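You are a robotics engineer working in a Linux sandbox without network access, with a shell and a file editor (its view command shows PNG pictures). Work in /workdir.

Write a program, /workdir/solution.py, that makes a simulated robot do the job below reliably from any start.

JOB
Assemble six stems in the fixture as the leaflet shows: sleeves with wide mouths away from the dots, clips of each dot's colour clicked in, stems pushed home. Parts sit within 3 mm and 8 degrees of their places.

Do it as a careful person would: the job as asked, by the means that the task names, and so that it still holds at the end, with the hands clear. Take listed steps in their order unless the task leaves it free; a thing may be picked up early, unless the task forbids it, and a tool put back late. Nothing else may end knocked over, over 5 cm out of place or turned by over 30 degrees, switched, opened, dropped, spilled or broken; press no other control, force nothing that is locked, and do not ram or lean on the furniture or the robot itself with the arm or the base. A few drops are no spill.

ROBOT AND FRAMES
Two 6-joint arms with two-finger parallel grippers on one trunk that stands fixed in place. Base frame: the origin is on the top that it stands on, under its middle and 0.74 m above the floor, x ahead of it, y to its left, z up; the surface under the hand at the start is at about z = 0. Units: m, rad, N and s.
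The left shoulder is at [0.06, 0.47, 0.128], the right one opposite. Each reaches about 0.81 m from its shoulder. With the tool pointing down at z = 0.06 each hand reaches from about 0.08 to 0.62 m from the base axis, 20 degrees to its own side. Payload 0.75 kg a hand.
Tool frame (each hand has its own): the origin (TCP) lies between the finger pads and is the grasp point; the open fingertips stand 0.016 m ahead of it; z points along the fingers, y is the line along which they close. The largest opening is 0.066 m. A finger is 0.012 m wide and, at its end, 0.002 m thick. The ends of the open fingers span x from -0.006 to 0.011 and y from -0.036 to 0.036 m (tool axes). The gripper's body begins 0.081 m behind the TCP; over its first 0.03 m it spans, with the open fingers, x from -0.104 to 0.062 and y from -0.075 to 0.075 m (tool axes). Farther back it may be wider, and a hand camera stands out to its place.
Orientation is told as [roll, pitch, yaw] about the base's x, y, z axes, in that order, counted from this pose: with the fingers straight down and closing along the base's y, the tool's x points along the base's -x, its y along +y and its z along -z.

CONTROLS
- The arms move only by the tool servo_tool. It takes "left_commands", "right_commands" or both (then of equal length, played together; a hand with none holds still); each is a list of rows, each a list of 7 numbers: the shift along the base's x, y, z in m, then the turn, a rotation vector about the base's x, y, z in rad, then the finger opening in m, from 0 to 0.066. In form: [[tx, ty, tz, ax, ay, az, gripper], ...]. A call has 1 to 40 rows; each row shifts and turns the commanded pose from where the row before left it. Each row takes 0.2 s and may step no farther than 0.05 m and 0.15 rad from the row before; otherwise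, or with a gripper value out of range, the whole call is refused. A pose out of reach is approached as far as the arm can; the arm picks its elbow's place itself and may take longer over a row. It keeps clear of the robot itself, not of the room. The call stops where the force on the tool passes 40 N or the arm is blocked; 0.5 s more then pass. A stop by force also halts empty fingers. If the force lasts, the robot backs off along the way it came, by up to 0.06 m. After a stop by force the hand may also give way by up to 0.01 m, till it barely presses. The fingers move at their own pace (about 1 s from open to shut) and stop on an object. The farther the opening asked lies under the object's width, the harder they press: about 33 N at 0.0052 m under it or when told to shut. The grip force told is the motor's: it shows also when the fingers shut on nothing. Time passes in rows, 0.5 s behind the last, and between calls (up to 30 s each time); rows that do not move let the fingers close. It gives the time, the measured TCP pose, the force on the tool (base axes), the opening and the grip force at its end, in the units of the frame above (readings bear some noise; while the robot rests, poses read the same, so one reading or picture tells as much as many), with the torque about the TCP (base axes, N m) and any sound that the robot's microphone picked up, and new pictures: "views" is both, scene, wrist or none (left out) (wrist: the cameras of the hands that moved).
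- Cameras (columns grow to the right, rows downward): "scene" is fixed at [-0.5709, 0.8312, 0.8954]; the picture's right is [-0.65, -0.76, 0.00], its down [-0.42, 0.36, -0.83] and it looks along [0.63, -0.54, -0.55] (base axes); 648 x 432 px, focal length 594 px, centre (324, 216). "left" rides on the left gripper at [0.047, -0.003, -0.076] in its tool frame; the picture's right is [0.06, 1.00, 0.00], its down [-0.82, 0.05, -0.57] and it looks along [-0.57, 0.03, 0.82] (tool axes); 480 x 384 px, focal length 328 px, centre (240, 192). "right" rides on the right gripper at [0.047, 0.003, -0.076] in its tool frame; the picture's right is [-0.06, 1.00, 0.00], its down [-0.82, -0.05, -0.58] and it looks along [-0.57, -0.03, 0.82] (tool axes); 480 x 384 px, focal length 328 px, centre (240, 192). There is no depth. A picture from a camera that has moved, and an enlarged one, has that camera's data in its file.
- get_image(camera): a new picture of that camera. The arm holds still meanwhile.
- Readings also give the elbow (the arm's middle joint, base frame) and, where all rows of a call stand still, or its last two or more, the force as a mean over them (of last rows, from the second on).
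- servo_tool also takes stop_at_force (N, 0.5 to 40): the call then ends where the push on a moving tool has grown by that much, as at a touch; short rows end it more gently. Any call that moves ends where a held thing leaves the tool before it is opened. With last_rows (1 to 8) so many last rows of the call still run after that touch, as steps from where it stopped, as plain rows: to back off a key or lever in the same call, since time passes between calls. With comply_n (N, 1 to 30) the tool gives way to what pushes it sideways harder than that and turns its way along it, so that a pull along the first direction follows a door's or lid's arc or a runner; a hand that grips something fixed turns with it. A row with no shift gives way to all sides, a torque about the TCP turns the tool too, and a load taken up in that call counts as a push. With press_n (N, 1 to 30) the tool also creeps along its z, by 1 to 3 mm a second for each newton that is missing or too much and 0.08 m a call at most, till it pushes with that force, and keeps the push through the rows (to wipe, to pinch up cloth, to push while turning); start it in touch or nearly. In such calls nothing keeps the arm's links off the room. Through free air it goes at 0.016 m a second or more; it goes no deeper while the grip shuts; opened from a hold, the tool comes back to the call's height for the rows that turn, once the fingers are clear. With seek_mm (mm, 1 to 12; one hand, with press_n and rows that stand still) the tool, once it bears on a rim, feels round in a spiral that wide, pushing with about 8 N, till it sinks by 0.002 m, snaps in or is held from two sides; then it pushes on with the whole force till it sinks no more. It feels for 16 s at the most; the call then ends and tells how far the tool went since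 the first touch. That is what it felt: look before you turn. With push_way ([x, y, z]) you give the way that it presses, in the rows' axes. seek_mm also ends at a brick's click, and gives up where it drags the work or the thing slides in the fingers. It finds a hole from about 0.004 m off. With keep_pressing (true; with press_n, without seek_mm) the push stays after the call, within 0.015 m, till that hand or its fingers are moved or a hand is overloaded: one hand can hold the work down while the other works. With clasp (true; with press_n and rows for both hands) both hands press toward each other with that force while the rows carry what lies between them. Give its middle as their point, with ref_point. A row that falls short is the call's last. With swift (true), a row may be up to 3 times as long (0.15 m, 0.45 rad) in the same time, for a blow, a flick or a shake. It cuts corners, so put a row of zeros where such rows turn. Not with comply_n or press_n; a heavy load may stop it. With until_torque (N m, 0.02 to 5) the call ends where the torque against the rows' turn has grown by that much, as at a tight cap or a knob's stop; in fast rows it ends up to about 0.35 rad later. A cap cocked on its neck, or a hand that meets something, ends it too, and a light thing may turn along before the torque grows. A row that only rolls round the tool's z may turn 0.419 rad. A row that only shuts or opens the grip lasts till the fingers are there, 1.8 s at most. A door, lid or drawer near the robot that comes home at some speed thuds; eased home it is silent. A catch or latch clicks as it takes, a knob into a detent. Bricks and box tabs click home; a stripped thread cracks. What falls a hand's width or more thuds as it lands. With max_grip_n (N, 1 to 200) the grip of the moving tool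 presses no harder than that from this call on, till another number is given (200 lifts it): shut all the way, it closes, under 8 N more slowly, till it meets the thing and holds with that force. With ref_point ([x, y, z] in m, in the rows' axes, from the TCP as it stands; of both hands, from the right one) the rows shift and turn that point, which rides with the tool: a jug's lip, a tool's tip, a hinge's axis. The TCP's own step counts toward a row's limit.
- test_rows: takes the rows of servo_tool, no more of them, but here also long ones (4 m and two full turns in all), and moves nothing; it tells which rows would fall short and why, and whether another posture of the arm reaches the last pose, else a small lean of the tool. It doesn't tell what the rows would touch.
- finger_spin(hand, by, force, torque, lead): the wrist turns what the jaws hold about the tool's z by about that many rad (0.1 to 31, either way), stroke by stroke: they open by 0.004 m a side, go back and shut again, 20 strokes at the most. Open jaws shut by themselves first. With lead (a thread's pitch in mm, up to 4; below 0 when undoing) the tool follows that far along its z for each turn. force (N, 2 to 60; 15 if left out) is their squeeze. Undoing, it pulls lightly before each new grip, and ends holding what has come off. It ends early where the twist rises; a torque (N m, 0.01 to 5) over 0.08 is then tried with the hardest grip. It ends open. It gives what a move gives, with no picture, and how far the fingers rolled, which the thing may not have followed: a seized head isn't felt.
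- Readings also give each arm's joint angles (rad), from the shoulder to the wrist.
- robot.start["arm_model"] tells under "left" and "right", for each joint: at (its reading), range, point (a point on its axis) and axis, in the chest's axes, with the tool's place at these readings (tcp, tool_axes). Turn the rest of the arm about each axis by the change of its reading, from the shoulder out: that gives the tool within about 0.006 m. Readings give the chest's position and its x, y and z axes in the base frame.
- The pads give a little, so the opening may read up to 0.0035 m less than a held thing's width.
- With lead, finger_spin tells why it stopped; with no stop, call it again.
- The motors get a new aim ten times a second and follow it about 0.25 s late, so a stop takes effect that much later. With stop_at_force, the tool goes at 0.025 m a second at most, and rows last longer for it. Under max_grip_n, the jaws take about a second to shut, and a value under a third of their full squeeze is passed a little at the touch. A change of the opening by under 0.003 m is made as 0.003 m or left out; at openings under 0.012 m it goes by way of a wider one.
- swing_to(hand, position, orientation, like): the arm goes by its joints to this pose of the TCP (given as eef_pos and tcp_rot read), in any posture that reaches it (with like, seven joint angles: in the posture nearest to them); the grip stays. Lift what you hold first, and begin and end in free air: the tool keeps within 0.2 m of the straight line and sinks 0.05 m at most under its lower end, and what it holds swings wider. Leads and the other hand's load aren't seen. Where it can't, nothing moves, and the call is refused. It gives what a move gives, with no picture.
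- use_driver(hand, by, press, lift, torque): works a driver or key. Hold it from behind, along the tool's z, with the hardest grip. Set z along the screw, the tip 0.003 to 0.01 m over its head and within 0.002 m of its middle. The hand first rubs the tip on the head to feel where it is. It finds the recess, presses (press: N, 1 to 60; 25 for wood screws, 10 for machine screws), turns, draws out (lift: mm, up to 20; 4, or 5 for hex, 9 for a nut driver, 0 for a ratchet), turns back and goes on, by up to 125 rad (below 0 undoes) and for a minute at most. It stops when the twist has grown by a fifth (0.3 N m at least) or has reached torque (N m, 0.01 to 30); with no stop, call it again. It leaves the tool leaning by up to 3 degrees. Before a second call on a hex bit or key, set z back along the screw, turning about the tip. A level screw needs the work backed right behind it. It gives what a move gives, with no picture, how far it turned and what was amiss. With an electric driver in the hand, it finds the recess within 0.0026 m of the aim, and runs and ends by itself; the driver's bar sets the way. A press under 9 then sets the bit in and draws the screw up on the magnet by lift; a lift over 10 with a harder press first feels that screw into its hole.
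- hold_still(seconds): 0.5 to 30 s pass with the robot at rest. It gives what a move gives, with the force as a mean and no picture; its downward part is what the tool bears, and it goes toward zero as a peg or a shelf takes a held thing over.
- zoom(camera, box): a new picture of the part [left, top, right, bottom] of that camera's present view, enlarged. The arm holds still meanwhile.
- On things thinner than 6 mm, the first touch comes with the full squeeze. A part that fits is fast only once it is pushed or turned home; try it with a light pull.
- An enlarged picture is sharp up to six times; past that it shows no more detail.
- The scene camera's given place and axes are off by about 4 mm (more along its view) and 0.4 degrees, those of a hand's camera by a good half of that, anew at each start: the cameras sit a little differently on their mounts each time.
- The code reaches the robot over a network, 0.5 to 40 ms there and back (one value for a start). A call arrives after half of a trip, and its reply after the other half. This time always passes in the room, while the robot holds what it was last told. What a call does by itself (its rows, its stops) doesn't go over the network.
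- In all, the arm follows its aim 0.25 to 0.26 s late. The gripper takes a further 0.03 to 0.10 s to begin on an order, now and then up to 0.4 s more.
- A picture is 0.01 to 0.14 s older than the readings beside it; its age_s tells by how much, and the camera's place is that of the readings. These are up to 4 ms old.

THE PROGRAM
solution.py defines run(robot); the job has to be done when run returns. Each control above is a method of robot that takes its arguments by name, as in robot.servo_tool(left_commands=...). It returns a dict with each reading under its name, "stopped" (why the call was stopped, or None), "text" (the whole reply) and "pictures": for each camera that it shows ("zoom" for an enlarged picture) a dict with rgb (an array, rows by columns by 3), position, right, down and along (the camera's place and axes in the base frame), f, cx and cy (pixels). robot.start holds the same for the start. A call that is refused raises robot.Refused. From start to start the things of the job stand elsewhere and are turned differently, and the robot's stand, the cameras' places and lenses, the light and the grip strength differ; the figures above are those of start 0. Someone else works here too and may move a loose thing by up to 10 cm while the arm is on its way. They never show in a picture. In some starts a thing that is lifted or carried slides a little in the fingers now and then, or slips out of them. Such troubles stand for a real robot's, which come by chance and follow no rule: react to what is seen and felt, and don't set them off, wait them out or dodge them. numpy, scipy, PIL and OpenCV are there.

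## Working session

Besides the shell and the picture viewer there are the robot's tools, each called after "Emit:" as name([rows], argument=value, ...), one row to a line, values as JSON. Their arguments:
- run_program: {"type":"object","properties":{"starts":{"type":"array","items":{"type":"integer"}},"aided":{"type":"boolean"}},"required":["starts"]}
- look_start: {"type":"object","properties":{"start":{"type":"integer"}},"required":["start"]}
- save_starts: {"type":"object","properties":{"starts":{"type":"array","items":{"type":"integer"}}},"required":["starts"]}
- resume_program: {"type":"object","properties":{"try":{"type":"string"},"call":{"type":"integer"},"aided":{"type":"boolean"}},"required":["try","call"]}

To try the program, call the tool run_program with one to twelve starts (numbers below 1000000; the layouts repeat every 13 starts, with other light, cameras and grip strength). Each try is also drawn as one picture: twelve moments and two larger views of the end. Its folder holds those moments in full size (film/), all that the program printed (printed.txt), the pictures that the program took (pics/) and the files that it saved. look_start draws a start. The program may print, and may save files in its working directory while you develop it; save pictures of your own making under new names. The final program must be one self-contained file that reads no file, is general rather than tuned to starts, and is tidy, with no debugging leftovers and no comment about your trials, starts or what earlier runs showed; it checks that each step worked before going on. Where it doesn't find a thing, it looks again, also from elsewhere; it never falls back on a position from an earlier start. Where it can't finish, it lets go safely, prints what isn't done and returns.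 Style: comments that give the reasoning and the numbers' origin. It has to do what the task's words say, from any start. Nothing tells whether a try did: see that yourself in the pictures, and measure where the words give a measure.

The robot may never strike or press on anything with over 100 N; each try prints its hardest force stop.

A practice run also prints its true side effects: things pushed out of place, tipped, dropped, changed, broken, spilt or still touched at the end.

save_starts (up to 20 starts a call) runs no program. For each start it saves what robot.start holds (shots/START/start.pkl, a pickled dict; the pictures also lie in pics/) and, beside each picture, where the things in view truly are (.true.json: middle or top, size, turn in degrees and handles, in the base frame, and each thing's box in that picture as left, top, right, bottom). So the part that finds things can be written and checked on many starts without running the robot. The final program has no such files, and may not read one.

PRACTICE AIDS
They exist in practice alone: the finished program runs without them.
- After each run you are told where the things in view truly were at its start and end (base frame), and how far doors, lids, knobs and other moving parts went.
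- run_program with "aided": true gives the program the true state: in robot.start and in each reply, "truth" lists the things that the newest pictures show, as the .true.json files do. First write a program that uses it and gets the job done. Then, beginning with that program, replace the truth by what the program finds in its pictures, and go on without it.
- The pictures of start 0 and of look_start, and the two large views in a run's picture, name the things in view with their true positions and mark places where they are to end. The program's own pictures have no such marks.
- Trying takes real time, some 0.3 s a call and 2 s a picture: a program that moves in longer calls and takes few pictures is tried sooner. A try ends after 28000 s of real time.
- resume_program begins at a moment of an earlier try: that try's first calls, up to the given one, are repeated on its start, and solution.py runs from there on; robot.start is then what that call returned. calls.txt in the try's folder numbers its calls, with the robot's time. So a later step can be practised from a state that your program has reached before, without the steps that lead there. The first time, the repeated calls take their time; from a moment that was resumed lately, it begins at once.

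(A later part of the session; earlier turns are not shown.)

```bash
cd /workdir; cat dev/p6_job.py
```

```text
# ----------------------------------------------------------------------------- the job

UP = np.array([0, 0, 1.0])
EXACT = np.zeros(6)
HOME = 32.7         # a stem's middle along its sleeve when its collar meets the wide mouth
BORE_PLAY = 2.5     # the bore is this much wider than the stem all round, so the stem lies low
CLIP_SEAT = 12.2    # a clip's middle over the sleeve's axis once it has clicked in,
CLIP_PROUD = 1.2    # and how much higher it lies on the catches before that
TILT = 6 * DEG      # lifts a sleeve's narrow end 10 mm over its wide one, clear of the posts
TRIES = 12          # at each step
SEARCHES = 8        # of the whole table, in all


def read_dots(picture, fixture):
    """By bay, the colours of the dots that show if the fixture has this pose in the camera."""
    disc = np.array([(x, y, 0) for x in (-4, 0, 4) for y in (-4, 0, 4)])
    return {number: colour for number, colour in product(range(6), CLIPS)
            if picture.share(colour, apply(fixture, disc + (bay_x(number), DOT_Y, PLATE))) > 0.85}


def fork_upright(picture, stem):
    """Whether both prongs' ends show, and the slot between them, for this pose in the camera."""
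    ends = [picture.share("orange", apply(stem, [(-106.8, side * y, z) for y in (4.3, 5.1, 5.9) for z in (-3, -1.5, 0)]))
            for side in (-1, 1)]
    slot = picture.share("orange", apply(stem, [(-108, y, z) for y in (-1, 0, 1) for z in (-4.5, -3.5)]))
    return min(ends) - slot > 0.25


class Bay:
    def __init__(self, number):
        self.number, self.x = number, bay_x(number)
        # The sleeve's narrow end, and with it the clip's roller, points to the dot.
        self.seat = shift(self.x, 0, SEAT) @ turn(z=-90 * DEG)
        self.colour = None
        self.sleeve = self.clip = self.stem = None      # the poses of the parts that are in it
        self.clicked = self.home = self.checked = False
        self.rolls, self.rolling = 0, None              # how often its stem has been rolled, and which way

    @property
    def pocket(self):
        """Where a clip lies before it is pressed in."""
        return self.sleeve @ shift(POCKET, 0, CLIP_SEAT + CLIP_PROUD)

    def contents(self):
        return [(kind.shape, place) for kind, place in ((SLEEVE, self.sleeve), (CLIPS.get(self.colour), self.clip), (STEM, self.stem))
                if place is not None]

    def lacks(self):
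        """The steps that are still to do here."""
        steps = {"sleeve": self.sleeve is not None, "clip": self.clicked, "stem": self.home, "last check": self.checked}
        return [step for step, done in steps.items() if not done]


class Job:
    def __init__(self, robot):
        self.arms = [Arm(robot, "right"), Arm(robot, "left")]
        self.plan = Planner(self.arms)
        self.bays = [Bay(number) for number in range(6)]
        self.busy = self.arms[0]            # the one arm that is not parked
        self.holds = {}                     # by a kind's name, the grasps that will fit the next one
        self.searches = 0

    # ---- getting about

    def park(self, arm):
        arm.opening = 66.0
        self.move(arm, arm.base @ hand_pose(400, np.sign(arm.pivots[0, 1]) * 430, 200))

    def move(self, arm, goal):
        """Up, across and down."""
        for hand in self.plan.route(arm, goal):
            error = gap(arm.hand, hand)
            if norm(error[:3]) > 8 or norm(error[3:]) > 3 * DEG:
                arm.go(hand)

    def travel(self, arm, goal):
        if self.busy is not arm:
            self.park(self.busy)
        self.busy = arm
        self.move(arm, goal)

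    def view(self, arm, point, distance, **options):
        """A picture of this point, or None if this arm can't get one."""
        hand = self.plan.viewpoint(arm, np.array(point, float), distance, **options)
        if hand is None:
            return None
        arm.opening = 66.0
        try:
            self.travel(arm, hand)
        except (Mishap, arm.robot.Refused):
            return None
        return arm.picture()

    def blockers(self, arm, x=0.0, reach=1.5 * PITCH, but=None):
        """The load, and the parts in the bays within reach of x, but for the one at that pose."""
        things = [(shape, place) for bay in self.bays if abs(bay.x - x) < reach for shape, place in bay.contents() if place is not but]
        return things + ([(arm.load.kind.shape, arm.hand @ arm.held)] if arm.load else [])

    def see_fixture(self, arm, picture):
        return arm.locate(picture, FIXTURE, [np.eye(4)], EXACT, self.blockers(arm, reach=np.inf)) is not None

    def see_fitted(self, arm, picture, kind, guesses, loose, but):
        blockers = self.blockers(arm, guesses[0][0, 3], but=but) + [(FIXTURE, np.eye(4))]
        return arm.locate(picture, kind.shape, guesses, loose, blockers)

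    def resee_sleeve(self, arm, picture, bay, loose):
        place = self.see_fitted(arm, picture, SLEEVE, [bay.sleeve], loose, bay.sleeve)
        if place is not None:
            bay.sleeve = place

    # ---- finding things

    def spots(self, arm):
        """Points that, seen from 380 mm, cover this arm's half of the table."""
        side = np.sign(arm.pivots[0, 1])
        return [apply(arm.base, (x, side * y, 0))
                for x, y in ((310, 200), (530, 260), (530, 440), (290, 420), (70, 250), (110, 70))]

    def fixture_at(self, arm, picture, patch):
        """The pose of the fixture that shows as this patch, or None. Its edges fit nearly as well
        the other way round, which the dots rule out, or one bay off, so that is tried too."""
        def merit(sighting):
            return sighting.merit * (len(read_dots(picture, sighting.in_camera)) >= 3)

        best = max((arm.sight(picture, FIXTURE, level(patch, 0) @ turn(z=end), spread(10, 10, 0, 0, 0, 5))
                    for end in (0, np.pi)), key=merit)
        best = max((arm.sight(picture, FIXTURE, level(best.pose) @ shift(x), spread(5, 5, 0, 0, 0, 1))
                    for x in (-PITCH, 0, PITCH)), key=merit)
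        return level(best.pose) if best.score > 0.5 and merit(best) else None

    def find_fixture(self):
        """The arm that finds the fixture, and its pose. Both arms have to reach it, so begin between them."""
        for arm in self.arms:
            for point in [(330, 0, 0), (270, 0, 0), (390, 0, 0)] + self.spots(arm):
                picture = self.view(arm, point, 380)
                for patch in picture.patches(arm.camera, "grey", 295, 165, PLATE)[:2] if picture else []:
                    place = self.fixture_at(arm, picture, patch)
                    if place is not None:
                        return arm, place
        raise Mishap("the fixture is nowhere to be seen")

    def calibrate(self, arm):
        """Show the filter the fixture from several sides, and read the dots meanwhile."""
        facing, seen = -np.sign(arm.pivots[0, 1]), 0
        for x, distance, yaw in ((0, 330, 90), (-40, 250, 30), (40, 210, 75), (-80, 220, -15)):
            picture = self.view(arm, (x, -facing * 30, BEAM), distance, yaws=facing * (yaw + np.array([0, 15])))
            if picture and self.see_fixture(arm, picture):
                seen += 1
                for number, colour in read_dots(picture, inv(arm.camera)).items():
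                    self.bays[number].colour = colour
        if seen < 2:
            raise Mishap(f"the {arm.side} camera does not make out the fixture")

    def find_leaflet(self, arm):
        """It stands right behind the fixture, and the wall 40 mm behind its top. Until it is
        found, all of that strip counts as taken."""
        picture = self.view(arm, (230, 0, 60), 480, yaws=(-30, -15, 0, 15, 30))
        place = picture and arm.locate(picture, LEAFLET, [shift(175)], spread(8, 25, 0.5, 0.2, 0.5, 3))
        if place is not None:
            self.plan.room[0] = (place @ turn(y=30 * DEG), (0, -210, 0), (250, 210, 304))

    def identify(self, arm, picture, part, loose, habit=1.05):
        """The best sighting of a part near its pose, any way round and in any rest; on the rail
        it can only be upright. Where two fit about equally, it is taken to be upright, and by
        the factor `habit` to lie as it was believed to."""
        blockers = self.blockers(arm, part.pose[0, 3]) + [(FIXTURE, np.eye(4))] if part.floor is None else []
        rests = part.kind.rests[:1] if part.floor == RAIL else part.kind.rests
        sightings = [(arm.sight(picture, part.kind.shape, part.ground @ turn(z=end * DEG), loose, blockers, rest),
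                      (1.1 if rest is rests[0] else 1) * (habit if rest is part.rest and not end else 1))
                     for rest in rests for end in range(0, 360, 90 if part.small else 180)]
        return max(sightings, key=lambda pair: pair[0].merit * pair[1])[0]

    def see_rack(self, arm, picture, point):
        """The rack's pose, if it shows clearly under this point. It is light and may get shoved."""
        for patch in picture.patches(arm.camera, "wood", 230, 50, BOARD):
            if (np.abs(apply(inv(patch), point)[:2]) < (140, 45)).all():
                rack = arm.sight(picture, RACK, level(patch, 0), spread(15, 4, 0, 0, 0, 2))
                if rack.score > 0.7 and rack.whole > 0.5:
                    self.plan.rack = [(rack.pose, *box) for box in RACK.boxes]
                    return rack.pose
        return None

    def clip_at(self, arm, picture, kind, patch):
        """The clip that shows as this patch. Its size tells little of its height, so it lies
        where the line of sight meets the rail, the board or the table."""
        eye = arm.camera[:3, 3]
        rail, board, table = (Part(kind, shift(*(eye - patch[:3, 3]) * floor / (eye[2] - patch[2, 3])) @ patch, floor)
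                              for floor in (RAIL, BOARD, 0))
        ring = [(15 * np.cos(a), 15 * np.sin(a), -3) for a in np.arange(16) * np.pi / 8]
        wood = picture.share("wood", apply(inv(arm.camera) @ rail.pose, ring))
        rack = self.see_rack(arm, picture, rail.pose[:3, 3]) if wood else None
        if rack is None:
            return rail if wood > 0.5 else table
        return next((part for part, outline in ((rail, (115, 5.5)), (board, (116, 26)))
                     if (np.abs((inv(rack) @ part.pose)[:2, 3]) < outline).all()), table)

    def scan(self, arm, picture, kinds):
        """Add the parts of these kinds that lie about in this picture to the list."""
        plan = self.plan
        for kind in kinds:
            for patch in picture.patches(arm.camera, kind.shape.colour, kind.length, kind.width, kind.rests[0][2, 3])[:8]:
                part = Part(kind, patch, 0)
                if part.small:
                    part = self.clip_at(arm, picture, kind, patch)
                middle = level(part.pose, 5)[None, :3, 3]
                if min(plan.distances(arm, middle, False), clearance(middle, plan.bench[:1])) < 0:
                    continue
                best = self.identify(arm, arm.picture(part.pose[:3, 3]) if part.small else picture, part,
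                                     spread(2 + kind.length / 30, 3, 0.3, 0.5, 0.3, 1 + 200 / kind.length))
                found = Part(kind, best.pose, part.floor, best.score * best.whole)
                same = [other for other in plan.loose if other.kind is kind and
                        (np.abs(apply(inv(other.frame), found.pose[:3, 3])[:2]) < (kind.length * 0.7 + 8, 20)).all()]
                if best.score > ENOUGH and best.whole > 0.6 and all(other.score < found.score for other in same):
                    plan.loose = [other for other in plan.loose if other not in same] + [found]

    def survey(self, arm):
        for point in self.spots(arm):
            picture = self.view(arm, point, 380)
            if picture:
                self.scan(arm, picture, [SLEEVE, STEM, *CLIPS.values()])

    def look_for(self, arm, kind, point):
        picture = self.view(arm, point, 300)
        if picture:
            self.scan(arm, picture, [kind])

    def find_lost(self, arm, kind, place):
        """Look for a part that has left the fingers at this pose. Unless it turns up on the
        table, it may have come to rest on the fixture below, at any of its levels."""
        known = len(self.plan.loose)
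        self.look_for(arm, kind, place[:3, 3] * (1, 1, 0))
        if len(self.plan.loose) > known or clearance(level(place, 0)[None, :3, 3], self.plan.bench[:1])[0] > kind.length / 2:
            return
        picture = self.view(arm, level(place, SEAT)[:3, 3], 220)
        if picture and self.see_fixture(arm, picture):
            best = max((self.identify(arm, picture, Part(kind, level(place, z) @ kind.rests[0]), spread(10, 10, 4, 10, 6, 8))
                        for z in (PLATE, BEAM, POSTS, SEAT + SLEEVE_AXIS)), key=lambda sighting: sighting.merit)
            if best.score > ENOUGH:
                self.plan.loose.append(Part(kind, best.pose))

    def search(self, kind):
        """Look the table over again until a part of this kind turns up, each time from
        other viewpoints."""
        self.searches += 1
        if self.searches > SEARCHES:
            raise Mishap(f"no {kind.name} is to be found")
        offset, distance = ((0, 340), (70, 270), (-70, 270))[self.searches % 3]
        for arm in sorted(self.arms, key=lambda arm: arm is not self.busy):
            for point in self.spots(arm):
                picture = self.view(arm, point + (offset, offset / 2, 0), distance)
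                if picture:
                    self.scan(arm, picture, [kind])
                if any(part.kind is kind for part in self.plan.loose):
                    return

    def prepare(self):
        for arm in self.arms:
            self.park(arm)
        for arm in self.arms:
            if not (arm.find_mount() or self.view(arm, self.spots(arm)[0], 300) and arm.find_mount()):
                raise Mishap(f"the {arm.side} camera does not make out its fingers")
        first, fixture = self.find_fixture()
        self.plan.bench = [(np.eye(4), (-150, -100, -20), (150, 68, PLATE)), (np.eye(4), (-141, -58, 0), (141, 58, POSTS + 2))]
        self.plan.room = [(shift(165) @ turn(y=30 * DEG), (0, -260, 0), (250, 260, 304)),
                          (shift(365), (0, -2000, 0), (500, 2000, 2000))]
        for arm in self.arms:
            arm.anchor(inv(fixture), spread(25, 25, 0, 0, 0, 4) if arm is first else spread(4, 4, 0, 0, 0, 1))
        for arm in sorted(self.arms, key=lambda arm: arm is not first):
            arm.base = first.base
            self.calibrate(arm)
            if arm is first:
                self.find_leaflet(arm)
            self.survey(arm)
        if not all(bay.colour for bay in self.bays):
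            raise Mishap("the colours of the dots can't be read")

    # ---- taking a part

    def choose(self, kind):
        """A part of this kind, and the grasp and arm to fit it with, or else to move it. First
        come those that are perched or have tumbled, or lie close to the fixture, which is the
< truncated lines 284-401 >
...'t be made out between the fingers")

    def bring(self, arm, place, bay, height):
        """Carry the load over its place and take bearings from a row of the bay's posts."""
        arm.check_grip()
        hand = shift(z=height) @ place @ inv(arm.held)
        hands = [arm.aimed(hand, np.array([bay.x, y, POSTS])) for y in (-48, 48)]
        self.travel(arm, self.plan.easiest(arm, sorted(hands, key=lambda other: norm(gap(hand, other))) + [hand]))
        picture = arm.picture()
        if not arm.load.small:
            self.see_load(arm, picture, spread(2, 0.7, 2, 1, 4, 1.5))
        if not self.see_fixture(arm, picture):
            raise Mishap("the fixture can't be made out")
        return picture

    def let_go(self, arm, rise, opening=None):
        arm.relax()
        arm.grip(opening or arm.grasp.opening)
        arm.load = None
        arm.go(arm.hand @ shift(z=-rise), 15)

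    def look_at(self, arm, point, z):
        """Open wide, rise to this height and take a picture of the point."""
        arm.opening = 66.0
        hand = raised(arm.hand, z)
        arm.go(self.plan.easiest(arm, [arm.aimed(hand, point), hand, shift(*(arm.base[:3, 1] * np.sign(arm.pivots[0, 1]) * 40)) @ hand]))
        picture = arm.picture()
        self.see_fixture(arm, picture)
        return picture

    # ---- the sleeves

    def fit_sleeve(self, bay):
        arm = self.fetch(SLEEVE, [bay.seat, bay.seat @ shift(z=26) @ turn(y=-TILT)])
        self.bring(arm, bay.seat @ turn(y=-TILT), bay, 50)
        self.seat_sleeve(arm, bay.seat)
        self.let_go(arm, 30)
        self.check_sleeve(arm, self.look_at(arm, bay.seat[:3, 3] + 20 * arm.hand[:3, 0] * (1, 1, 0), CRUISE), bay)
        self.plan.bench.append((bay.seat, (-56, -20, -40), (56, 20, 19)))       # with room for its clip

    def seat_sleeve(self, arm, seat):
        """The cradle leaves 0.7 mm at the ends, less than the arm's scatter. So the wide end goes
        in first, on a slant that brings it up to its stops. Pressed down there, the sleeve levels
        between the pads; were the hand to level it, joints would turn back and make it swerve."""
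        def hand_at(x, z):
            return seat @ shift(x, aside, z) @ turn(y=-TILT) @ inv(arm.held)

        def miss():
            return (inv(seat) @ arm.hand @ arm.held)[:3, 3]

        # At the stops the soft arm gives way round its shoulder. The posts leave it 1.4 mm for
        # that: a sleeve that is pressed on to one rolls over. So aim against it, or come again.
        aside = 0.5 * np.sign(arm.pivots[0, 1])
        for _ in range(3):
            for x, z, pace in ((10, 27, 20), (6.5, 18, 8), (3, 11, 4)):
                arm.go(hand_at(x, z), pace)
            arm.go(hand_at(-2.5, 5), 3, touching=True)
            if abs(miss()[1]) < 1.4 and miss()[0] > -3:
                break
            aside -= 0.4 * miss()[1]
        # Once it is nearly down and sinks no more, a harder push could only twist it in the fingers.
        for _ in range(4):
            height = miss()[2]
            if height < 1:
                break
            arm.lean(-4 * UP - 1.5 * seat[:3, 0])
            if height - 0.4 < miss()[2] < 3:
                break
        if miss()[2] > 4 or miss()[0] < -3.5:
            raise Mishap("the sleeve is caught on the posts")

    def check_sleeve(self, arm, picture, bay):
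        place = self.see_fitted(arm, picture, SLEEVE, [bay.seat @ turn(x=roll * DEG) for roll in (0, -30, 30)],
                                spread(1.5, 1.5, 1.5, 8, 2, 2), bay.sleeve)
        if not near(place, bay.seat, spread(2, 2, 2.5, 6, 2.5, 2.5)):
            bay.sleeve, bay.home = None, False
            self.plan.loose.append(Part(SLEEVE, bay.seat if place is None else place))
            raise Mishap("the sleeve does not sit in its cradle")
        bay.sleeve = place

    # ---- the clips

    def fit_clip(self, bay):
        kind = CLIPS[bay.colour]
        arm = self.fetch(kind, [shift(z=z) @ bay.pocket for z in (2, 22)])
        self.resee_sleeve(arm, self.bring(arm, bay.pocket, bay, 34), bay, spread(0.7, 0.7, 0.3, 1.5, 0.3, 0.5))
        arm.sounds = ""
        self.lay_clip(arm, bay)
        clip = self.see_clip(arm, bay)
        # On the pocket's rim a clip lies askew or off its middle; its tilt is hard to see. It
        # has to lie truer to be pressed a second time.
        for limits in (spread(2, 2.2, 3, 15, 16, 7), spread(1.2, 1.5, 3, 15, 16, 5)):
            if not near(clip, bay.pocket, limits):
                break
            if "snap" in arm.sounds or self.press(arm, clip):
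                bay.clip, bay.clicked = bay.pocket @ shift(z=-CLIP_PROUD), True
                return
            arm.grip(kind.opening)
            clip = self.see_clip(arm, bay)
        if clip is None:
            self.find_lost(arm, kind, bay.pocket)
        else:
            self.plan.loose.append(Part(kind, shift(z=1) @ clip))       # as high as the rim would hold it
        raise Mishap("the clip has not clicked in")

    def lay_clip(self, arm, bay):
        """The pocket leaves 1 mm all round, and a little more at the roller's open end. The clip
        is set down firmly, lest it drop and hop."""
        for z in (17, 10):
            arm.go(shift(z=z) @ bay.pocket @ inv(arm.held), 15)
        picture = arm.picture()
        self.see_load(arm, picture, spread(0.5, 0.3, 0.8, 1, 2, 1))
        self.resee_sleeve(arm, picture, bay, spread(0.5, 0.5, 0.3, 1, 0.3, 0.3))
        hand = bay.pocket @ shift(0.4) @ inv(arm.held)
        arm.sink(shift(z=6) @ hand)
        arm.settle(shift(z=5) @ hand, (0.8, 2.5))
        arm.sink(shift(z=-1.5) @ hand, touching=True)
        self.let_go(arm, 14)

    def see_clip(self, arm, bay):
        picture = arm.picture()
        self.resee_sleeve(arm, picture, bay, spread(0.7, 0.7, 0.3, 2, 0.3, 0.5))
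        guesses = [bay.pocket, bay.pocket @ turn(z=np.pi)]
        return arm.locate(picture, CLIPS[bay.colour].shape, guesses, spread(2, 1.5, 0.5, 6, 6, 6))

    def press(self, arm, clip):
        """Press on the clip with the shut fingertips, 4 N more at a time, until it clicks. In
        the grip it would only slide."""
        hand = arm.hand
        corner = max(((x, 0, 0) for x in (-5, 5)), key=lambda c: -apply(hand, c)[2])
        corner = np.array(corner) * min(1, abs(hand[2, 0]) / 0.1)
        hand = shift(*(apply(clip, (0, 0, CLIP_MIDDLE)) - apply(hand, corner))) @ hand
        arm.grip(0)
        arm.go(shift(z=5) @ hand, 8)
        arm.settle(shift(z=4) @ hand, (1.2, 2.5), 2)
        arm.sink(shift(z=-1) @ hand)
        for _ in range(7):
            if "snap" not in arm.sounds:
                arm.lean(-4 * UP)
        arm.go(shift(z=25) @ arm.hand, 15)
        return "snap" in arm.sounds

    # ---- the stems

    def fit_stem(self, bay):
        if bay.stem is None:
            self.thread(bay)
        right, left = self.arms
        self.push_home(left, bay)
        while not self.check_stem(left, bay):
            self.roll_stem(right, bay)
            self.push_home(left, bay)
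        bay.home = True
        self.plan.bench.append((bay.stem, (-108, -9, -40), (108, 9, 7)))

    def thread(self, bay):
        def stem_at(tip):
            # Aim 1 mm high: a sleeve that is lifted falls back, one that is pressed is levered out.
            return level(bay.sleeve) @ shift(tip - 108, 0, 1)

        arm = self.fetch(STEM, [shift(z=20) @ stem_at(70), stem_at(-90)])
        # The fingers stop 15 mm short of the sleeve's mouth.
        last = min(85, -66 + 108 - inv(arm.held)[0, 3])
        self.resee_sleeve(arm, self.bring(arm, stem_at(last), bay, 50), bay, spread(0.7, 0.7, 0.3, 1.5, 0.3, 0.5))
        arm.go(shift(z=30) @ stem_at(-95) @ inv(arm.held))
        arm.go(stem_at(-80) @ inv(arm.held), 15)
        for _ in range(3):
            arm.go(stem_at(-68) @ inv(arm.held), 15)
            picture = arm.picture()
            self.see_load(arm, picture, spread(1, 0.5, 0.7, 1, 1, 0.7))
            self.see_fixture(arm, picture)      # first, since the rings of the mouth look alike
            self.resee_sleeve(arm, picture, bay, spread(0.5, 0.5, 0.3, 1, 0.3, 0.3))
            if norm(apply(inv(stem_at(-68)) @ arm.hand @ arm.held, (108, 0, 0))[1:]) < 4:
                break
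        # Only ever forwards: a joint that turns back makes the hand swerve. The steps are
        # short at the mouth, so that a miss is felt before it pushes hard.
        for tip in np.r_[-60, -53, -46, np.linspace(-38, last, 9)]:
            arm.go(stem_at(tip) @ inv(arm.held), 8)
            lag = -(inv(stem_at(tip)) @ arm.hand @ arm.held)[0, 3]
            if lag > 5 and tip < 50:
                for back in np.arange(tip - lag - 12, -90, -15):
                    arm.go(stem_at(back) @ inv(arm.held), 8)
                raise Mishap("the stem is stuck")
        bay.stem = arm.hand @ arm.held
        self.let_go(arm, 18)

    def push_home(self, arm, bay):
        """Push the head with the fingers' front edges, which leaves the stem free to follow the
        bore. Leaning back by 20 degrees makes these edges upright."""
        axis = level(bay.sleeve)
        head = apply(inv(axis) @ bay.stem, (-108, 0, 0))[0]

        def hand_at(x, z=-9):
            return axis @ hand_pose(x, 0, z, 0, -20 * DEG)

        if arm is not self.busy or norm(gap(arm.hand, hand_at(head))[:3]) > 120:
            self.travel(arm, self.plan.above(arm, hand_at(head - 32)))
        arm.opening = 6.0
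        arm.go(hand_at(head - 32, 14))
        for x in np.linspace(min(head - 22, -100), -88, max(int((-88 - head) / 15), 0) + 3):
            arm.go(hand_at(x), 8)
        # The edges are 5 mm ahead of the hand's origin. Stop 1 mm short and lean for the rest:
        # an arm that is just ordered further gives way sideways and rolls the sleeve.
        arm.go(hand_at(HOME - 108 - 6), 8, touching=True)
        arm.lean(7 * axis[:3, 0])
        arm.go(hand_at(-100, 0), 10)
        arm.go(hand_at(-100, 25), 15)
        bay.stem = axis @ shift(HOME, 0, -BORE_PLAY)

    def check_stem(self, arm, bay):
        """Make sure that the stem is home in a seated sleeve. False if it needs rolling."""
        picture = self.look_at(arm, apply(bay.sleeve, (-55, 0, 0)), CRUISE)
        self.check_sleeve(arm, picture, bay)
        home = level(bay.sleeve) @ shift(HOME, 0, -BORE_PLAY)
        place = self.see_fitted(arm, picture, STEM, [home], spread(4, 1, 0.3, 2, 0.2, 1), bay.stem)
        bay.stem = home @ shift(-60) if place is None else place
        if not near(place, home, spread(2, 2.5, 2.5, 8, 4, 4)):
            bay.home = False
            raise Mishap("the stem is not home")
        # Eight rolls make a whole turn; if none of them has looked right, the pictures are at fault.
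        return fork_upright(picture, inv(arm.camera) @ place) or bay.rolls >= 8

    def roll_stem(self, arm, bay):
        """The eight-sided shaft may lie on any of its flats. Take its free end on a slant and
        set the hand upright: that rolls it by 40 degrees, and it tips over on to the next flat."""
        def hand_at(roll, end, z=-STEM.depth):
            return level(bay.stem) @ turn(x=roll * DEG) @ hand_pose(70, 0, z, end * DEG)

        bay.rolls += 1
        slant, end = bay.rolling = bay.rolling or min(
            product((-40, 40), (0, 180)), key=lambda way: self.plan.cost(arm, [hand_at(roll, way[1], 30) for roll in (way[0], 0)]))
        arm.opening = 66.0
        self.travel(arm, self.plan.above(arm, hand_at(slant, end, 30)))
        self.see_fixture(arm, arm.picture())
        arm.opening = STEM.opening
        arm.go(hand_at(slant, end, 12), 15)
        arm.go(hand_at(slant, end), 8)
        arm.settle(hand_at(slant, end), (1.2, 2))
        arm.grip(0)
        try:
            arm.go(shift(z=-2) @ hand_at(0, end), 8)        # a little low, since the lower finger has lifted it
        finally:
            self.let_go(arm, 30, STEM.opening)

    # ---- the whole

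    def look_over(self, bay):
        arm = self.arms[1]
        self.travel(arm, level(bay.sleeve, CRUISE) @ hand_pose(-75, pitch=-20 * DEG))
        bay.home = bay.checked = self.check_stem(arm, bay)

    def recover(self):
        """Get the hand into free air, and see where a lost part has got to."""
        arm, lost = self.busy, None
        if arm.load and not arm.holding:
            lost, arm.load = (arm.load.kind, arm.hand @ arm.held), None
        arm.troubles += 1
        arm.bad_poses.append(arm.hand)
        arm.go(self.plan.above(arm, arm.hand), 20)
        if lost:
            self.find_lost(arm, *lost)
        for part in list(self.plan.loose):
            if part.floor and not part.score and not arm.load:      # it may have fallen off the rail
                self.look_for(arm, part.kind, part.pose[:3, 3])

    def attempt(self, goal, bay):
        """Do this step in this bay, and before it any earlier one that has come undone."""
        steps = {"sleeve": self.fit_sleeve, "clip": self.fit_clip, "stem": self.fit_stem, "last check": self.look_over}
        mishap = None
        for _ in range(TRIES):
            try:
                if mishap:
                    self.recover()
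                while goal in bay.lacks():
                    step = bay.lacks()[0]
                    for other in self.bays:
                        other.checked &= step == "last check"
                    steps[step](bay)
                return
            except Exception as error:      # a refused call or a singular fit is a mishap like any other
                mishap = error
                print(f"Bay {bay.number + 1}: {mishap}.")
        raise Mishap(f"bay {bay.number + 1} can't be finished")

    def withdraw(self):
        """Lay down what is still in the fingers, and get clear of the work."""
        for _ in range(3):
            with suppress(Exception):
                if self.busy.load:
                    self.recover()
                if self.busy.load:
                    self.put_down(self.busy, None)
                return self.park(self.busy)

    def run(self):
        """The leaflet's order: the nearest bay whole, then five sleeves, five clips, five stems."""
        first, *others = self.bays
        try:
            self.prepare()
            for bays in ([first], others):
                for goal, bay in product(("sleeve", "clip", "stem"), bays):
                    self.attempt(goal, bay)
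            # Work in one bay may disturb another, so all are looked over, and again after a repair.
            for bay in self.bays[::-1] * 3:
                self.attempt("last check", bay)
        except Exception as error:
            print(f"Giving up: {error}.")
        self.withdraw()
        missing = [f"the {step} in bay {bay.number + 1}" for bay in self.bays for step in bay.lacks()]
        print(f"Not done: {', '.join(missing)}." if missing else "All six stems are assembled.")


def run(robot):
    Job(robot).run()
```

```bash
cd /workdir; sed -n 280,405p dev/p6_job.py
```

```text
    def choose(self, kind):
        """A part of this kind, and the grasp and arm to fit it with, or else to move it. First
        come those that are perched or have tumbled, or lie close to the fixture, which is the
        more in the way the fuller it gets; then the awkward ones, since the near bays leave more choice."""
        plan, options = self.plan, []
        for part in [part for part in plan.loose if part.kind is kind]:
            grasp, arm = plan.useful_grasp(part, self.holds[kind.name], 8)
            urgency = 200 * (part.floor is None) + 100 * (not part.upright) + 50 * part.handled + 30 * (abs(part.pose[1, 3]) < 170)
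            options.append((urgency + (grasp.cost if arm else -1), part, grasp, arm))
        for _, part, grasp, arm in sorted(options, key=lambda option: -option[0]):
            if arm is None:
                grasp, arm = plan.grasp(part, dict.fromkeys(self.arms, makeshifts(kind) + lug_grasps(part)))
            if arm:
                return part, grasp, arm
            plan.loose.remove(part)
        return None

    def pick(self, part, grasp, arm):
        """One try at taking a part. It is looked at twice on the way down, as it may have been moved."""
        planned, rest, arm.opening = part.frame, part.rest, 66.0
        self.travel(arm, self.plan.above(arm, planned @ grasp.hand))
        # How far it may be off in height, roll and pitch. A clip's size tells little of its height.
        tilts = (0.3, 0.5, 0.3) if part.floor is not None else (0.3, 8, 8) if part.small else (2, 8, 4)
        for first in (True, False):
            picture = arm.picture(part.pose[:3, 3] if part.small else None)
            if first:
                # Among the fixture's many edges a wrong way round fits more easily by chance.
                habit = 2 if part.floor is None else 1.05
                place = arm.believe(self.identify(arm, picture, part, spread(7, 7, *tilts, 4 + 4 * part.small), habit))
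            else:
                place = arm.believe(arm.sight(picture, part.kind.shape, part.frame, spread(2, 2, *tilts, 2), (), inv(part.frame) @ part.pose))
            if place is None:
                self.plan.loose.remove(part)
                arm.bad_poses.append(arm.hand)
                return self.find_lost(arm, part.kind, part.pose)
            part.put(place)
            if (part.rest is not rest or not near(part.frame, planned, spread(15, 15, 15, 8, 8, 8))
                    or self.plan.cost(arm, [part.frame @ grasp.hand]) == np.inf):
                return None         # to be planned anew
            if first:
                arm.go(part.frame @ grasp.hand @ shift(z=-30))
        self.close_on(part, grasp, arm)

    def close_on(self, part, grasp, arm):
        kind, hand = part.kind, part.frame @ grasp.hand
        part.score = 0          # it may get shoved now, so any later sighting of it is better
        arm.opening = grasp.opening
        for back in (16, 9):
            if not arm.resting:
                arm.go(hand @ shift(z=-back), 8)
        # A thin rod's picture tells little about its height, so the table is felt for instead.
        feeling = kind is STEM and part.floor == 0
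        if not arm.settle(hand @ shift(z=-9), (3, 6) if feeling else (1.5, 3)):
            raise Mishap(f"something is in the way to the {kind.name}")
        if feeling:
            arm.feel(hand[:3, 2], 20)
            part.pose = shift(z=apply(arm.hand, fingers(grasp.opening))[:, 2].min() - 0.3) @ part.pose
        else:
            arm.go(hand, 8)
            # A slanting finger may meet the table early; that will do for a thick part.
            if not arm.settle(hand, (1.5, 1.2), 3) and arm.hand[2, 3] - hand[2, 3] > kind.width / 4:
                raise Mishap(f"the fingers don't get down beside the {kind.name}")
        # A clip weighs next to nothing. Should it slip under the full squeeze, it would shoot off the table.
        arm.grip(0, 8 if part.small else 200)
        if not (kind.fits(arm.width) if grasp.square else arm.holding):
            arm.grip(grasp.opening)
            raise Mishap(f"the fingers did not close on the {kind.name}")
        self.plan.loose.remove(part)
        arm.take(part, pinched(inv(arm.hand) @ part.pose), grasp)
        arm.go(shift(z=16) @ arm.hand, 15)
        arm.go(self.plan.above(arm, hand), 25)

    def put_down(self, arm, holds):
        """Lay the load where it can be taken with one of these holds, if any are given."""
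        part = self.plan.handy_spot(arm, holds)
        if part is None:
            raise Mishap(f"there is no room to put the {arm.load.kind.name} down")
        hand = part.pose @ inv(arm.held)
        self.travel(arm, self.plan.above(arm, hand))
        arm.go(hand @ shift(z=-20), 25)
        arm.check_grip()
        self.lower(arm, shift(z=0.5) @ hand)
        self.let_go(arm, 30)
        part.handled = True
        self.plan.loose.append(part)

    def lower(self, arm, hand):
        arm.go(shift(z=8) @ hand, 8)
        arm.go(shift(z=3) @ hand, 4)
        arm.settle(hand, (6, 1), 3)

    def fetch(self, kind, places):
        """The arm that holds a part of this kind ready for these places; it fetches one unless
        it still does. One that has given trouble twice is put down and taken afresh."""
        self.holds[kind.name] = self.plan.holds(kind, places)
        for _ in range(16):
            arm = self.busy
            if arm.load and arm.load.kind is kind and arm.grasp.square and arm.troubles < 2:
                return arm
            if arm.load:
                self.put_down(arm, self.holds[arm.load.kind.name])
            choice = self.choose(kind)
            if choice:
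                self.pick(*choice)
            else:
                self.search(kind)
        raise Mishap(f"no {kind.name} can be taken")

    def see_load(self, arm, picture, loose):
        arm.check_grip()
        kind, arm.held = arm.load.kind, pinched(arm.held)
        if not kind.fits(arm.width):
            arm.grasp = arm.grasp._replace(square=False)
            raise Mishap(f"the {kind.name} has turned in the fingers")
        # The fingers hide too much of a clip to tell a slide from a chance fit, but it can't be far off.
        held = arm.locate_held(picture, kind.shape, arm.follow_tip(picture) if kind is STEM else arm.held, loose,
                               slides=1 if arm.load.small else 3)
        if held is not None:
            arm.held = held
        elif not arm.load.small:
            raise Mishap(f"the {kind.name} can't be made out between the fingers")

    def bring(self, arm, place, bay, height):
        """Carry the load over its place and take bearings from a row of the bay's posts."""
        arm.check_grip()
```

```bash
cd /workdir; grep -nE "STEP|MISHAP|ERROR|CHOSE" runs/060_start229/log.txt | cut -c1-200 | sed -n 1,70p; tail -30 runs/060_start229/log.txt | cut -c1-250 | grep -i -E "green|FINAL"
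```

```text
701:[66 152s] STEP sleeve 0 real 491s
702:[66 152s]  CHOSE ('sleeve', '(-83.3,-142.4,12.5|0.0,0.0,0.5)', 'right', 0.0, '(1.6,0.0,-6.0|0.0,0.0,180.0)', 'square')
781:[74 180s]  CHOSE ('sleeve', '(-130.0,-155.8,12.5|0.0,0.0,3.7)', 'right', 1.0, '(-2.7,0.0,-4.0|0.0,23.0,0.0)', 'square')
849:[97 220s] STEP clip 0 real 573s
850:[97 220s]  CHOSE ('red clip', '(-108.5,-198.9,20.0|0.0,0.0,-87.6)', 'right', 0.1, '(0.0,0.0,-2.0|0.0,0.0,180.0)', 'square')
920:[128 259s] STEP stem 0 real 602s
921:[128 259s]  CHOSE ('stem', '(-73.7,118.3,5.5|0.0,0.0,-167.2)', 'left', 0.0, '(-48.3,0.0,-3.0|0.0,-12.0,0.0)', 'square')
1032:[177 325s] STEP sleeve 1 real 646s
1033:[177 325s]  CHOSE ('sleeve', '(-192.5,-53.4,12.5|0.0,0.0,-91.7)', 'right', 5.9, '(38.2,-0.8,-4.6|-10.3,14.8,-2.7)', 'SHUNT')
1088:[198 362s]  CHOSE ('sleeve', '(-215.6,-142.7,12.5|0.0,0.0,-31.9)', 'right', 2.9, '(-2.7,0.0,-4.0|0.0,-23.0,180.0)', 'square')
1158:[222 398s] STEP sleeve 2 real 701s
1159:[222 398s]  CHOSE ('sleeve', '(96.2,-298.2,12.5|0.0,0.0,-10.2)', 'right', 0.0, '(1.6,0.0,-6.0|0.0,0.0,180.0)', 'square')
1227:[245 432s] STEP sleeve 3 real 731s
1228:[245 432s]  CHOSE ('sleeve', '(198.0,-410.0,12.5|0.0,0.0,169.3)', 'right', 0.2, '(0.1,0.0,-5.3|0.0,-8.0,180.0)', 'square')
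1300:[270 470s] STEP sleeve 4 real 767s
1301:[270 470s]  CHOSE ('sleeve', '(48.1,-177.5,12.5|0.0,0.0,132.2)', 'right', 0.2, '(-1.4,0.0,-4.6|0.0,-16.0,180.0)', 'square')
1369:[293 508s] STEP sleeve 5 real 800s
1370:[293 508s]  CHOSE ('sleeve', '(-328.4,-214.7,12.5|0.0,0.0,-111.0)', 'right', 10.5, '(19.2,14.5,-2.0|0.0,-48.0,-90.0)', 'SHUNT')
1419:[311 540s]  CHOSE ('sleeve', '(-5.3,-246.1,12.5|0.0,0.0,-110.2)', 'right', 2.6, '(-2.7,0.0,-4.0|0.0,23.0,0.0)', 'square')
1493:[337 580s] STEP clip 1 real 858s
1494:[337 580s]  CHOSE ('blue clip', '(-103.9,-314.5,20.0|0.0,0.0,-86.0)', 'right', 4.8, '(0.7,-0.0,-1.3|0.0,8.0,180.0)', 'square')
1520:[349 600s] MISHAP the fingers did not close on the blue clip
1557:[355 605s]  CHOSE ('blue clip', '(-90.4,-311.0,13.9|-90.0,0.0,-87.0)', 'right', 2.0, '(0.0,0.7,0.9|-0.0,38.0,90.0)', 'SHUNT')
1619:[376 644s]  CHOSE ('blue clip', '(-33.1,-303.7,3.5|0.0,0.0,-175.9)', 'right', 0.0, '(0.0,0.0,-2.0|0.0,0.0,180.0)', 'square')
1665:[388 666s] MISHAP the blue clip has slipped out
1772:[394 671s]  CHOSE ('blue clip', '(-68.9,-80.6,57.6|5.6,0.6,-18.1)', 'right', 0.0, '(0.0,0.0,-2.0|0.0,0.0,180.0)', 'square')
1800:[396 683s]  CHOSE ('blue clip', '(-53.1,-82.2,62.4|2.2,-75.3,-10.2)', 'right', 0.0, '(0.0,0.0,-2.0|0.0,0.0,0.0)', 'SHUNT')
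1931:[402 706s]  CHOSE ('blue clip', '(-62.6,-74.9,14.0|3.3,-0.9,-97.3)', 'right', 1.0, '(-0.7,0.0,-1.3|0.0,-8.0,180.0)', 'square')
2027:[436 762s] STEP clip 2 real 1026s
2028:[436 762s]  CHOSE ('green clip', '(-100.5,-350.0,20.0|0.0,0.0,-87.2)', 'right', 5.7, '(-2.0,0.0,-0.0|0.0,23.0,0.0)', 'square')
2043:[442 776s] MISHAP the right arm did not get there
2062:[449 783s]  CHOSE ('green clip', '(-101.6,-351.7,20.0|0.0,0.0,-88.1)', 'right', 6.3, '(-2.0,0.0,-0.0|0.0,-23.0,180.0)', 'square')
2090:[462 815s] MISHAP the green clip has slipped out
2197:[468 820s]  CHOSE ('green clip', '(-98.7,-387.8,20.0|0.0,0.0,-87.5)', 'right', 2.3, '(2.3,-0.0,0.3|0.0,28.0,180.0)', 'SHUNT')
2234:[486 850s]  CHOSE ('green clip', '(-28.6,-350.7,3.5|0.0,0.0,-87.3)', 'right', 1.7, '(0.0,0.0,-2.0|0.0,0.0,180.0)', 'square')
2322:[516 886s] STEP clip 3 real 1125s
2323:[516 886s]  CHOSE ('blue clip', '(-106.4,-275.1,20.0|0.0,0.0,-87.1)', 'right', 4.2, '(0.0,0.0,-2.0|0.0,0.0,180.0)', 'square')
2393:[547 920s] STEP clip 4 real 1147s
2394:[547 920s]  CHOSE None
2433:[572 967s]  CHOSE None
2477:[600 1025s]  CHOSE None
2520:[627 1075s]  CHOSE None
2559:[652 1123s]  CHOSE None
2603:[680 1187s]  CHOSE None
2646:[707 1234s]  CHOSE None
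2685:[732 1282s]  CHOSE None
2729:[760 1341s]  CHOSE None
2730:[760 1341s] MISHAP no green clip is to be found
2734:[762 1342s]  CHOSE None
2735:[762 1342s] MISHAP no green clip is to be found
2739:[764 1343s]  CHOSE None
2740:[764 1343s] MISHAP no green clip is to be found
2744:[766 1344s]  CHOSE None
2745:[766 1344s] MISHAP no green clip is to be found
2749:[768 1345s]  CHOSE None
2750:[768 1345s] MISHAP no green clip is to be found
2754:[770 1346s]  CHOSE None
2755:[770 1346s] MISHAP no green clip is to be found
2759:[772 1348s]  CHOSE None
2760:[772 1348s] MISHAP no green clip is to be found
2764:[774 1349s]  CHOSE None
2765:[774 1349s] MISHAP no green clip is to be found
2769:[776 1350s]  CHOSE None
2770:[776 1350s] MISHAP no green clip is to be found
2774:[778 1351s]  CHOSE None
2775:[778 1351s] MISHAP no green clip is to be found
2779:[780 1352s]  CHOSE None
2780:[780 1352s] MISHAP no green clip is to be found
2784:[782 1353s]  CHOSE None
2785:[782 1353s] MISHAP no green clip is to be found
[774 1349s] MISHAP no green clip is to be found
[776 1350s] MISHAP no green clip is to be found
[778 1351s] MISHAP no green clip is to be found
[780 1352s] MISHAP no green clip is to be found
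[782 1353s] MISHAP no green clip is to be found
[784 1360s] FINAL [('gresle', [244, 2, 43], -90.0, 0), ('oraste', [63, 258, 6], 161.0, 1), ('gresle', [339, 1, 43], -90.0, 0), ('oraste', [483, 341, 6], 94.0, 1), ('gresle', [195, 1, 43], -90.0, 0), ('oraste', [258, 307, 6], 86.0, 1), ('gresle', [291
```

```bash
cd /workdir; sed -n 2028,2200p runs/060_start229/log.txt | grep -v "^.*match" | cut -c1-260 | head -90; grep FINAL runs/060_start229/log.txt | cut -c1-1500
```

```text
[436 762s]  CHOSE ('green clip', '(-100.5,-350.0,20.0|0.0,0.0,-87.2)', 'right', 5.7, '(-2.0,0.0,-0.0|0.0,23.0,0.0)', 'square')
[437 769s]   r 11 [  98.8 -287.4    2.9] g66  -> [ 342.6 -274.6  115.1] F [5.9, 3.9, -0.2] w66.0 
[437 769s]   go (23.6,-278.0,89.5|-0.0,-0.1,35.0) off [ 0.7 -0.3  8.4]
[438 773s]   r 20 [-128.4 -110.9  -12.1] g66  -> [ 213.7 -386.6  109.3] F [4.6, 1.9, 1.1] w66.0 
[438 773s]   go (-99.2,-377.7,90.0|0.0,23.0,-87.2) off [-1.6 -0.2  5.9]
[439 773s]   located (-101.4,-352.7,20.0|0.3,0.0,-87.4) score 0.76 hand (-100.8,-377.9,95.6|-1.1,21.0,-87.5)
[440 775s]   r 5 [ -0.7  16.7 -52.2] g66  -> [ 213.7 -370.6   58.9] F [0.7, -0.7, 3.1] w66.0 
[440 775s]   go (-100.9,-362.4,47.6|-0.0,23.0,-87.4) off [ 0.6  0.4 -2.1]
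[441 775s]   located (-101.0,-352.3,20.0|0.2,0.0,-88.3) score 0.76 hand (-100.4,-362.1,45.7|-0.9,23.0,-87.9)
[442 776s]   r 4 [ -0.8   5.8 -10.9] g24  -> [ 213.  -369.    55.6] F [1.2, 0.1, 3.2] w23.5 {'right hand out of reach, approached as far as the arm can': "row 3 (row 3: the arm would meet the robot's body; short by 0.007 m and 0.017 rad)"}
[442 776s] MISHAP the right arm did not get there
[443 776s] TRUTH [('gresle', [244, 2, 43], -90.0, 0), ('oraste', [63, 258, 6], 161.0, 1), ('gresle', [339, 2, 43], -90.0, 0), ('oraste', [483, 341, 6], 94.0, 1), ('gresle', [195, 1, 43], -90.0, 0), ('oraste', [258, 307, 6], 86.0, 1), ('gresle', [291, 2, 43], -
[444 778s]   r 5 [  8.6 -21.1  55.2] g24  -> [ 217.4 -388.8  105.1] F [0.5, 0.8, -3.3] w23.5 
[444 778s]   go (-99.6,-380.8,90.0|-0.8,23.1,-88.0) off [3.2 1.  2.2]
[445 781s]   r 9 [122.4 109.9  -2.2] g66  -> [ 341.6 -283.2  102. ] F [-4.2, -4.3, -1.6] w66.0 
[445 781s]   go (23.6,-278.0,89.6|0.1,-0.0,-65.0) off [ 0.5 -4.  -4.8]
[446 783s]   r 9 [-118.8   62.   102.6] g66  -> [ 226.6 -220.5  201.4] F [1.1, 0.7, -2.5] w66.0 
[446 783s]   go (-92.4,-220.3,178.8|0.0,0.0,-90.0) off [2.3 1.  5.2]
[449 783s]  known [('green clip', [-99, -388], -87, 0, 0.69), ('red clip', [-108, -237], -87, 0, 0.69), ('blue clip', [-106, -275], -87, 0, 0.77), ('stem', [171, 340], 94, 0, 0.76), ('stem', [-254, 256], 161, 0, 0.48), ('stem', [110, 280], -89, 0, 0.79), ('ste
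[449 783s]  CHOSE ('green clip', '(-101.6,-351.7,20.0|0.0,0.0,-88.1)', 'right', 6.3, '(-2.0,0.0,-0.0|0.0,-23.0,180.0)', 'square')
[450 796s]   r 36 [  81.5 -186.8 -105.6] g66  -> [ 307.7 -402.1  103.1] F [0.5, 0.4, 2.5] w66.0 
[450 796s]   go (-3.7,-405.8,89.5|-0.0,0.1,165.0) off [-1.   1.5 -3.8]
[451 799s]   r 13 [-95.2  19.4   8.6] g66  -> [ 212.  -383.1  111.3] F [3.7, 0.9, 0.7] w66.0 
[451 799s]   go (-100.6,-379.5,90.0|-0.0,-23.0,91.9) off [-1.2 -0.9  5.6]
[452 799s]   located (-101.3,-352.5,20.0|0.0,-0.0,-87.5) score 0.77 hand (-101.8,-380.4,95.7|-0.2,-21.6,92.2)
[453 801s]   r 5 [  0.8  19.5 -52. ] g66  -> [ 215.  -363.9   60.4] F [0.3, -0.9, 3.3] w66.0 
[453 801s]   go (-100.9,-362.3,47.6|0.0,-23.0,92.5) off [ 2.1  0.8 -2.9]
[454 801s]   located (-100.8,-352.5,20.0|0.0,-0.1,-87.4) score 0.71 hand (-98.9,-361.4,44.9|1.1,-23.1,91.8)
[455 802s]   r 3 [ -2.    4.8 -10.1] g24  -> [ 212.9 -360.    51.3] F [-0.2, -1.6, 3.7] w23.5 
[455 802s]   go (-100.6,-356.8,34.7|-0.0,-23.0,92.6) off [-0.1 -0.8  1. ]
[456 803s]   r 3 [-0.1  3.8 -7.4] g24  -> [ 212.2 -356.4   43.1] F [0.5, -0.9, 3.4] w23.5 
[456 803s]   go (-100.8,-354.1,28.2|-0.0,-23.0,92.6) off [-0.7 -0.2 -0.9]
[457 804s]   r 3 [ 0.4  3.8 -7.4] g24  -> [ 212.8 -352.6   36.9] F [0.4, -0.3, 3.6] w23.5 
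[457 804s]   go (-100.9,-350.6,20.0|-0.0,-23.0,92.6) off [ 0.2 -0.1  1.2]
[458 806s]   r 1 [0. 0. 0.] g0 {'max_grip_n': 8} -> [ 211.9 -351.9   35.8] F [2.7, 0.3, 2.8] w10.5 
[459 807s]   r 4 [ 6.3  2.5 23.2] g0  -> [ 212.9 -350.6   53.7] F [0.6, -0.5, -4.5] w10.5 
[459 807s]   go (-101.6,-349.8,36.0|-0.3,-23.3,93.0) off [1.1 1.7 2.1]
[460 809s]   r 6 [  2.2 -33.9  51.7] g0  -> [ 215.6 -384.3  105.1] F [-0.1, -0.5, -4.3] w10.5 
[460 809s]   go (-99.6,-380.3,90.0|-0.0,-23.0,92.6) off [ 1.6 -1.  -0.3]
[461 812s]   r 10 [188.2 157.8  -2.2] g0  -> [ 406.2 -228.7  101.7] F [-6.4, -5.5, -1.0] w10.5 
[461 812s]   go (89.1,-232.2,89.8|-0.1,-0.0,85.0) off [ 1.  -2.  -5.1]
[462 815s]   r 11 [-114.7  259.     3.1] g0  -> [290.3  28.2 105.3] F [-0.6, 1.0, 0.7] w0.0 {'stopped': 'stopped in row 9 (right hand): the held thing left the tool; the commanded pose is now the measured one'}
[462 815s] MISHAP the green clip has slipped out
[463 815s] TRUTH [('gresle', [244, 2, 43], -90.0, 0), ('oraste', [63, 258, 6], 161.0, 1), ('gresle', [339, 2, 43], -90.0, 0), ('oraste', [483, 341, 6], 94.0, 1), ('gresle', [195, 1, 43], -90.0, 0), ('oraste', [258, 307, 6], 86.0, 1), ('gresle', [291, 2, 43], -
[464 816s]   r 3 [-0.2 -0.7  7.4] g0  -> [289.4  26.9 104.8] F [-0.1, 0.1, -2.1] w0.0 
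[464 816s]   go (-23.5,28.0,90.0|-1.6,-21.9,89.9) off [-0.9 -0.9 -1.6]
[465 818s]   r 7 [  -4.4 -130.3   68.4] g66  -> [286.  -98.  181.1] F [2.4, 4.1, 0.0] w65.8 
[465 818s]   go (-32.1,-106.2,158.8|0.0,0.0,90.0) off [2.1 2.7 5.1]
[466 818s]  known [('green clip', [-99, -388], -87, 0, 0.69), ('red clip', [-108, -237], -87, 0, 0.69), ('blue clip', [-106, -275], -87, 0, 0.77), ('stem', [171, 340], 94, 0, 0.76), ('stem', [-254, 256], 161, 0, 0.48), ('stem', [110, 280], -89, 0, 0.79), ('ste
[467 820s]   r 5 [  0.9  50.6 -33.6] g66  -> [286.9 -55.  151.8] F [-4.0, -8.2, -3.0] w65.8 
[467 820s]   go (-28.9,-60.2,135.9|0.0,0.0,90.0) off [ 0.1 -0.5 -1.3]
[468 820s]   located (0.0,0.0,0.0|0.0,0.0,0.0) score 0.87 hand (-28.8,-60.6,134.7|-0.2,-0.2,90.2)
[468 820s]  CHOSE ('green clip', '(-98.7,-387.8,20.0|0.0,0.0,-87.5)', 'right', 2.3, '(2.3,-0.0,0.3|0.0,28.0,180.0)', 'SHUNT')
[469 829s]   r 11 [ -68.3 -290.7  -40.3] g66  -> [ 218.1 -338.1  115.2] F [2.1, 5.4, -0.1] w65.8 
[469 829s]   go (-100.2,-353.1,90.0|0.0,28.0,92.5) off [1.1 2.3 9.9]
[784 1360s] FINAL [('gresle', [244, 2, 43], -90.0, 0), ('oraste', [63, 258, 6], 161.0, 1), ('gresle', [339, 1, 43], -90.0, 0), ('oraste', [483, 341, 6], 94.0, 1), ('gresle', [195, 1, 43], -90.0, 0), ('oraste', [258, 307, 6], 86.0, 1), ('gresle', [291, 2, 43], -90.0, 0), ('oraste', [352, 381, 6], -80.0, 1), ('gresle', [387, 2, 43], -90.0, 0), ('oraste', [194, -31, 40], -90.0, 0), ('gresle', [435, 2, 43], -90.0, 0), ('oraste', [421, 288, 6], -90.0, 1), ('redcli', [195, -2, 55], -88.0, 0), ('blucli', [339, -2, 55], -90.0, 0), ('blucli', [244, -1, 55], -90.0, 0), ('grecli', [291, -1, 55], -91.0, 0)]
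```

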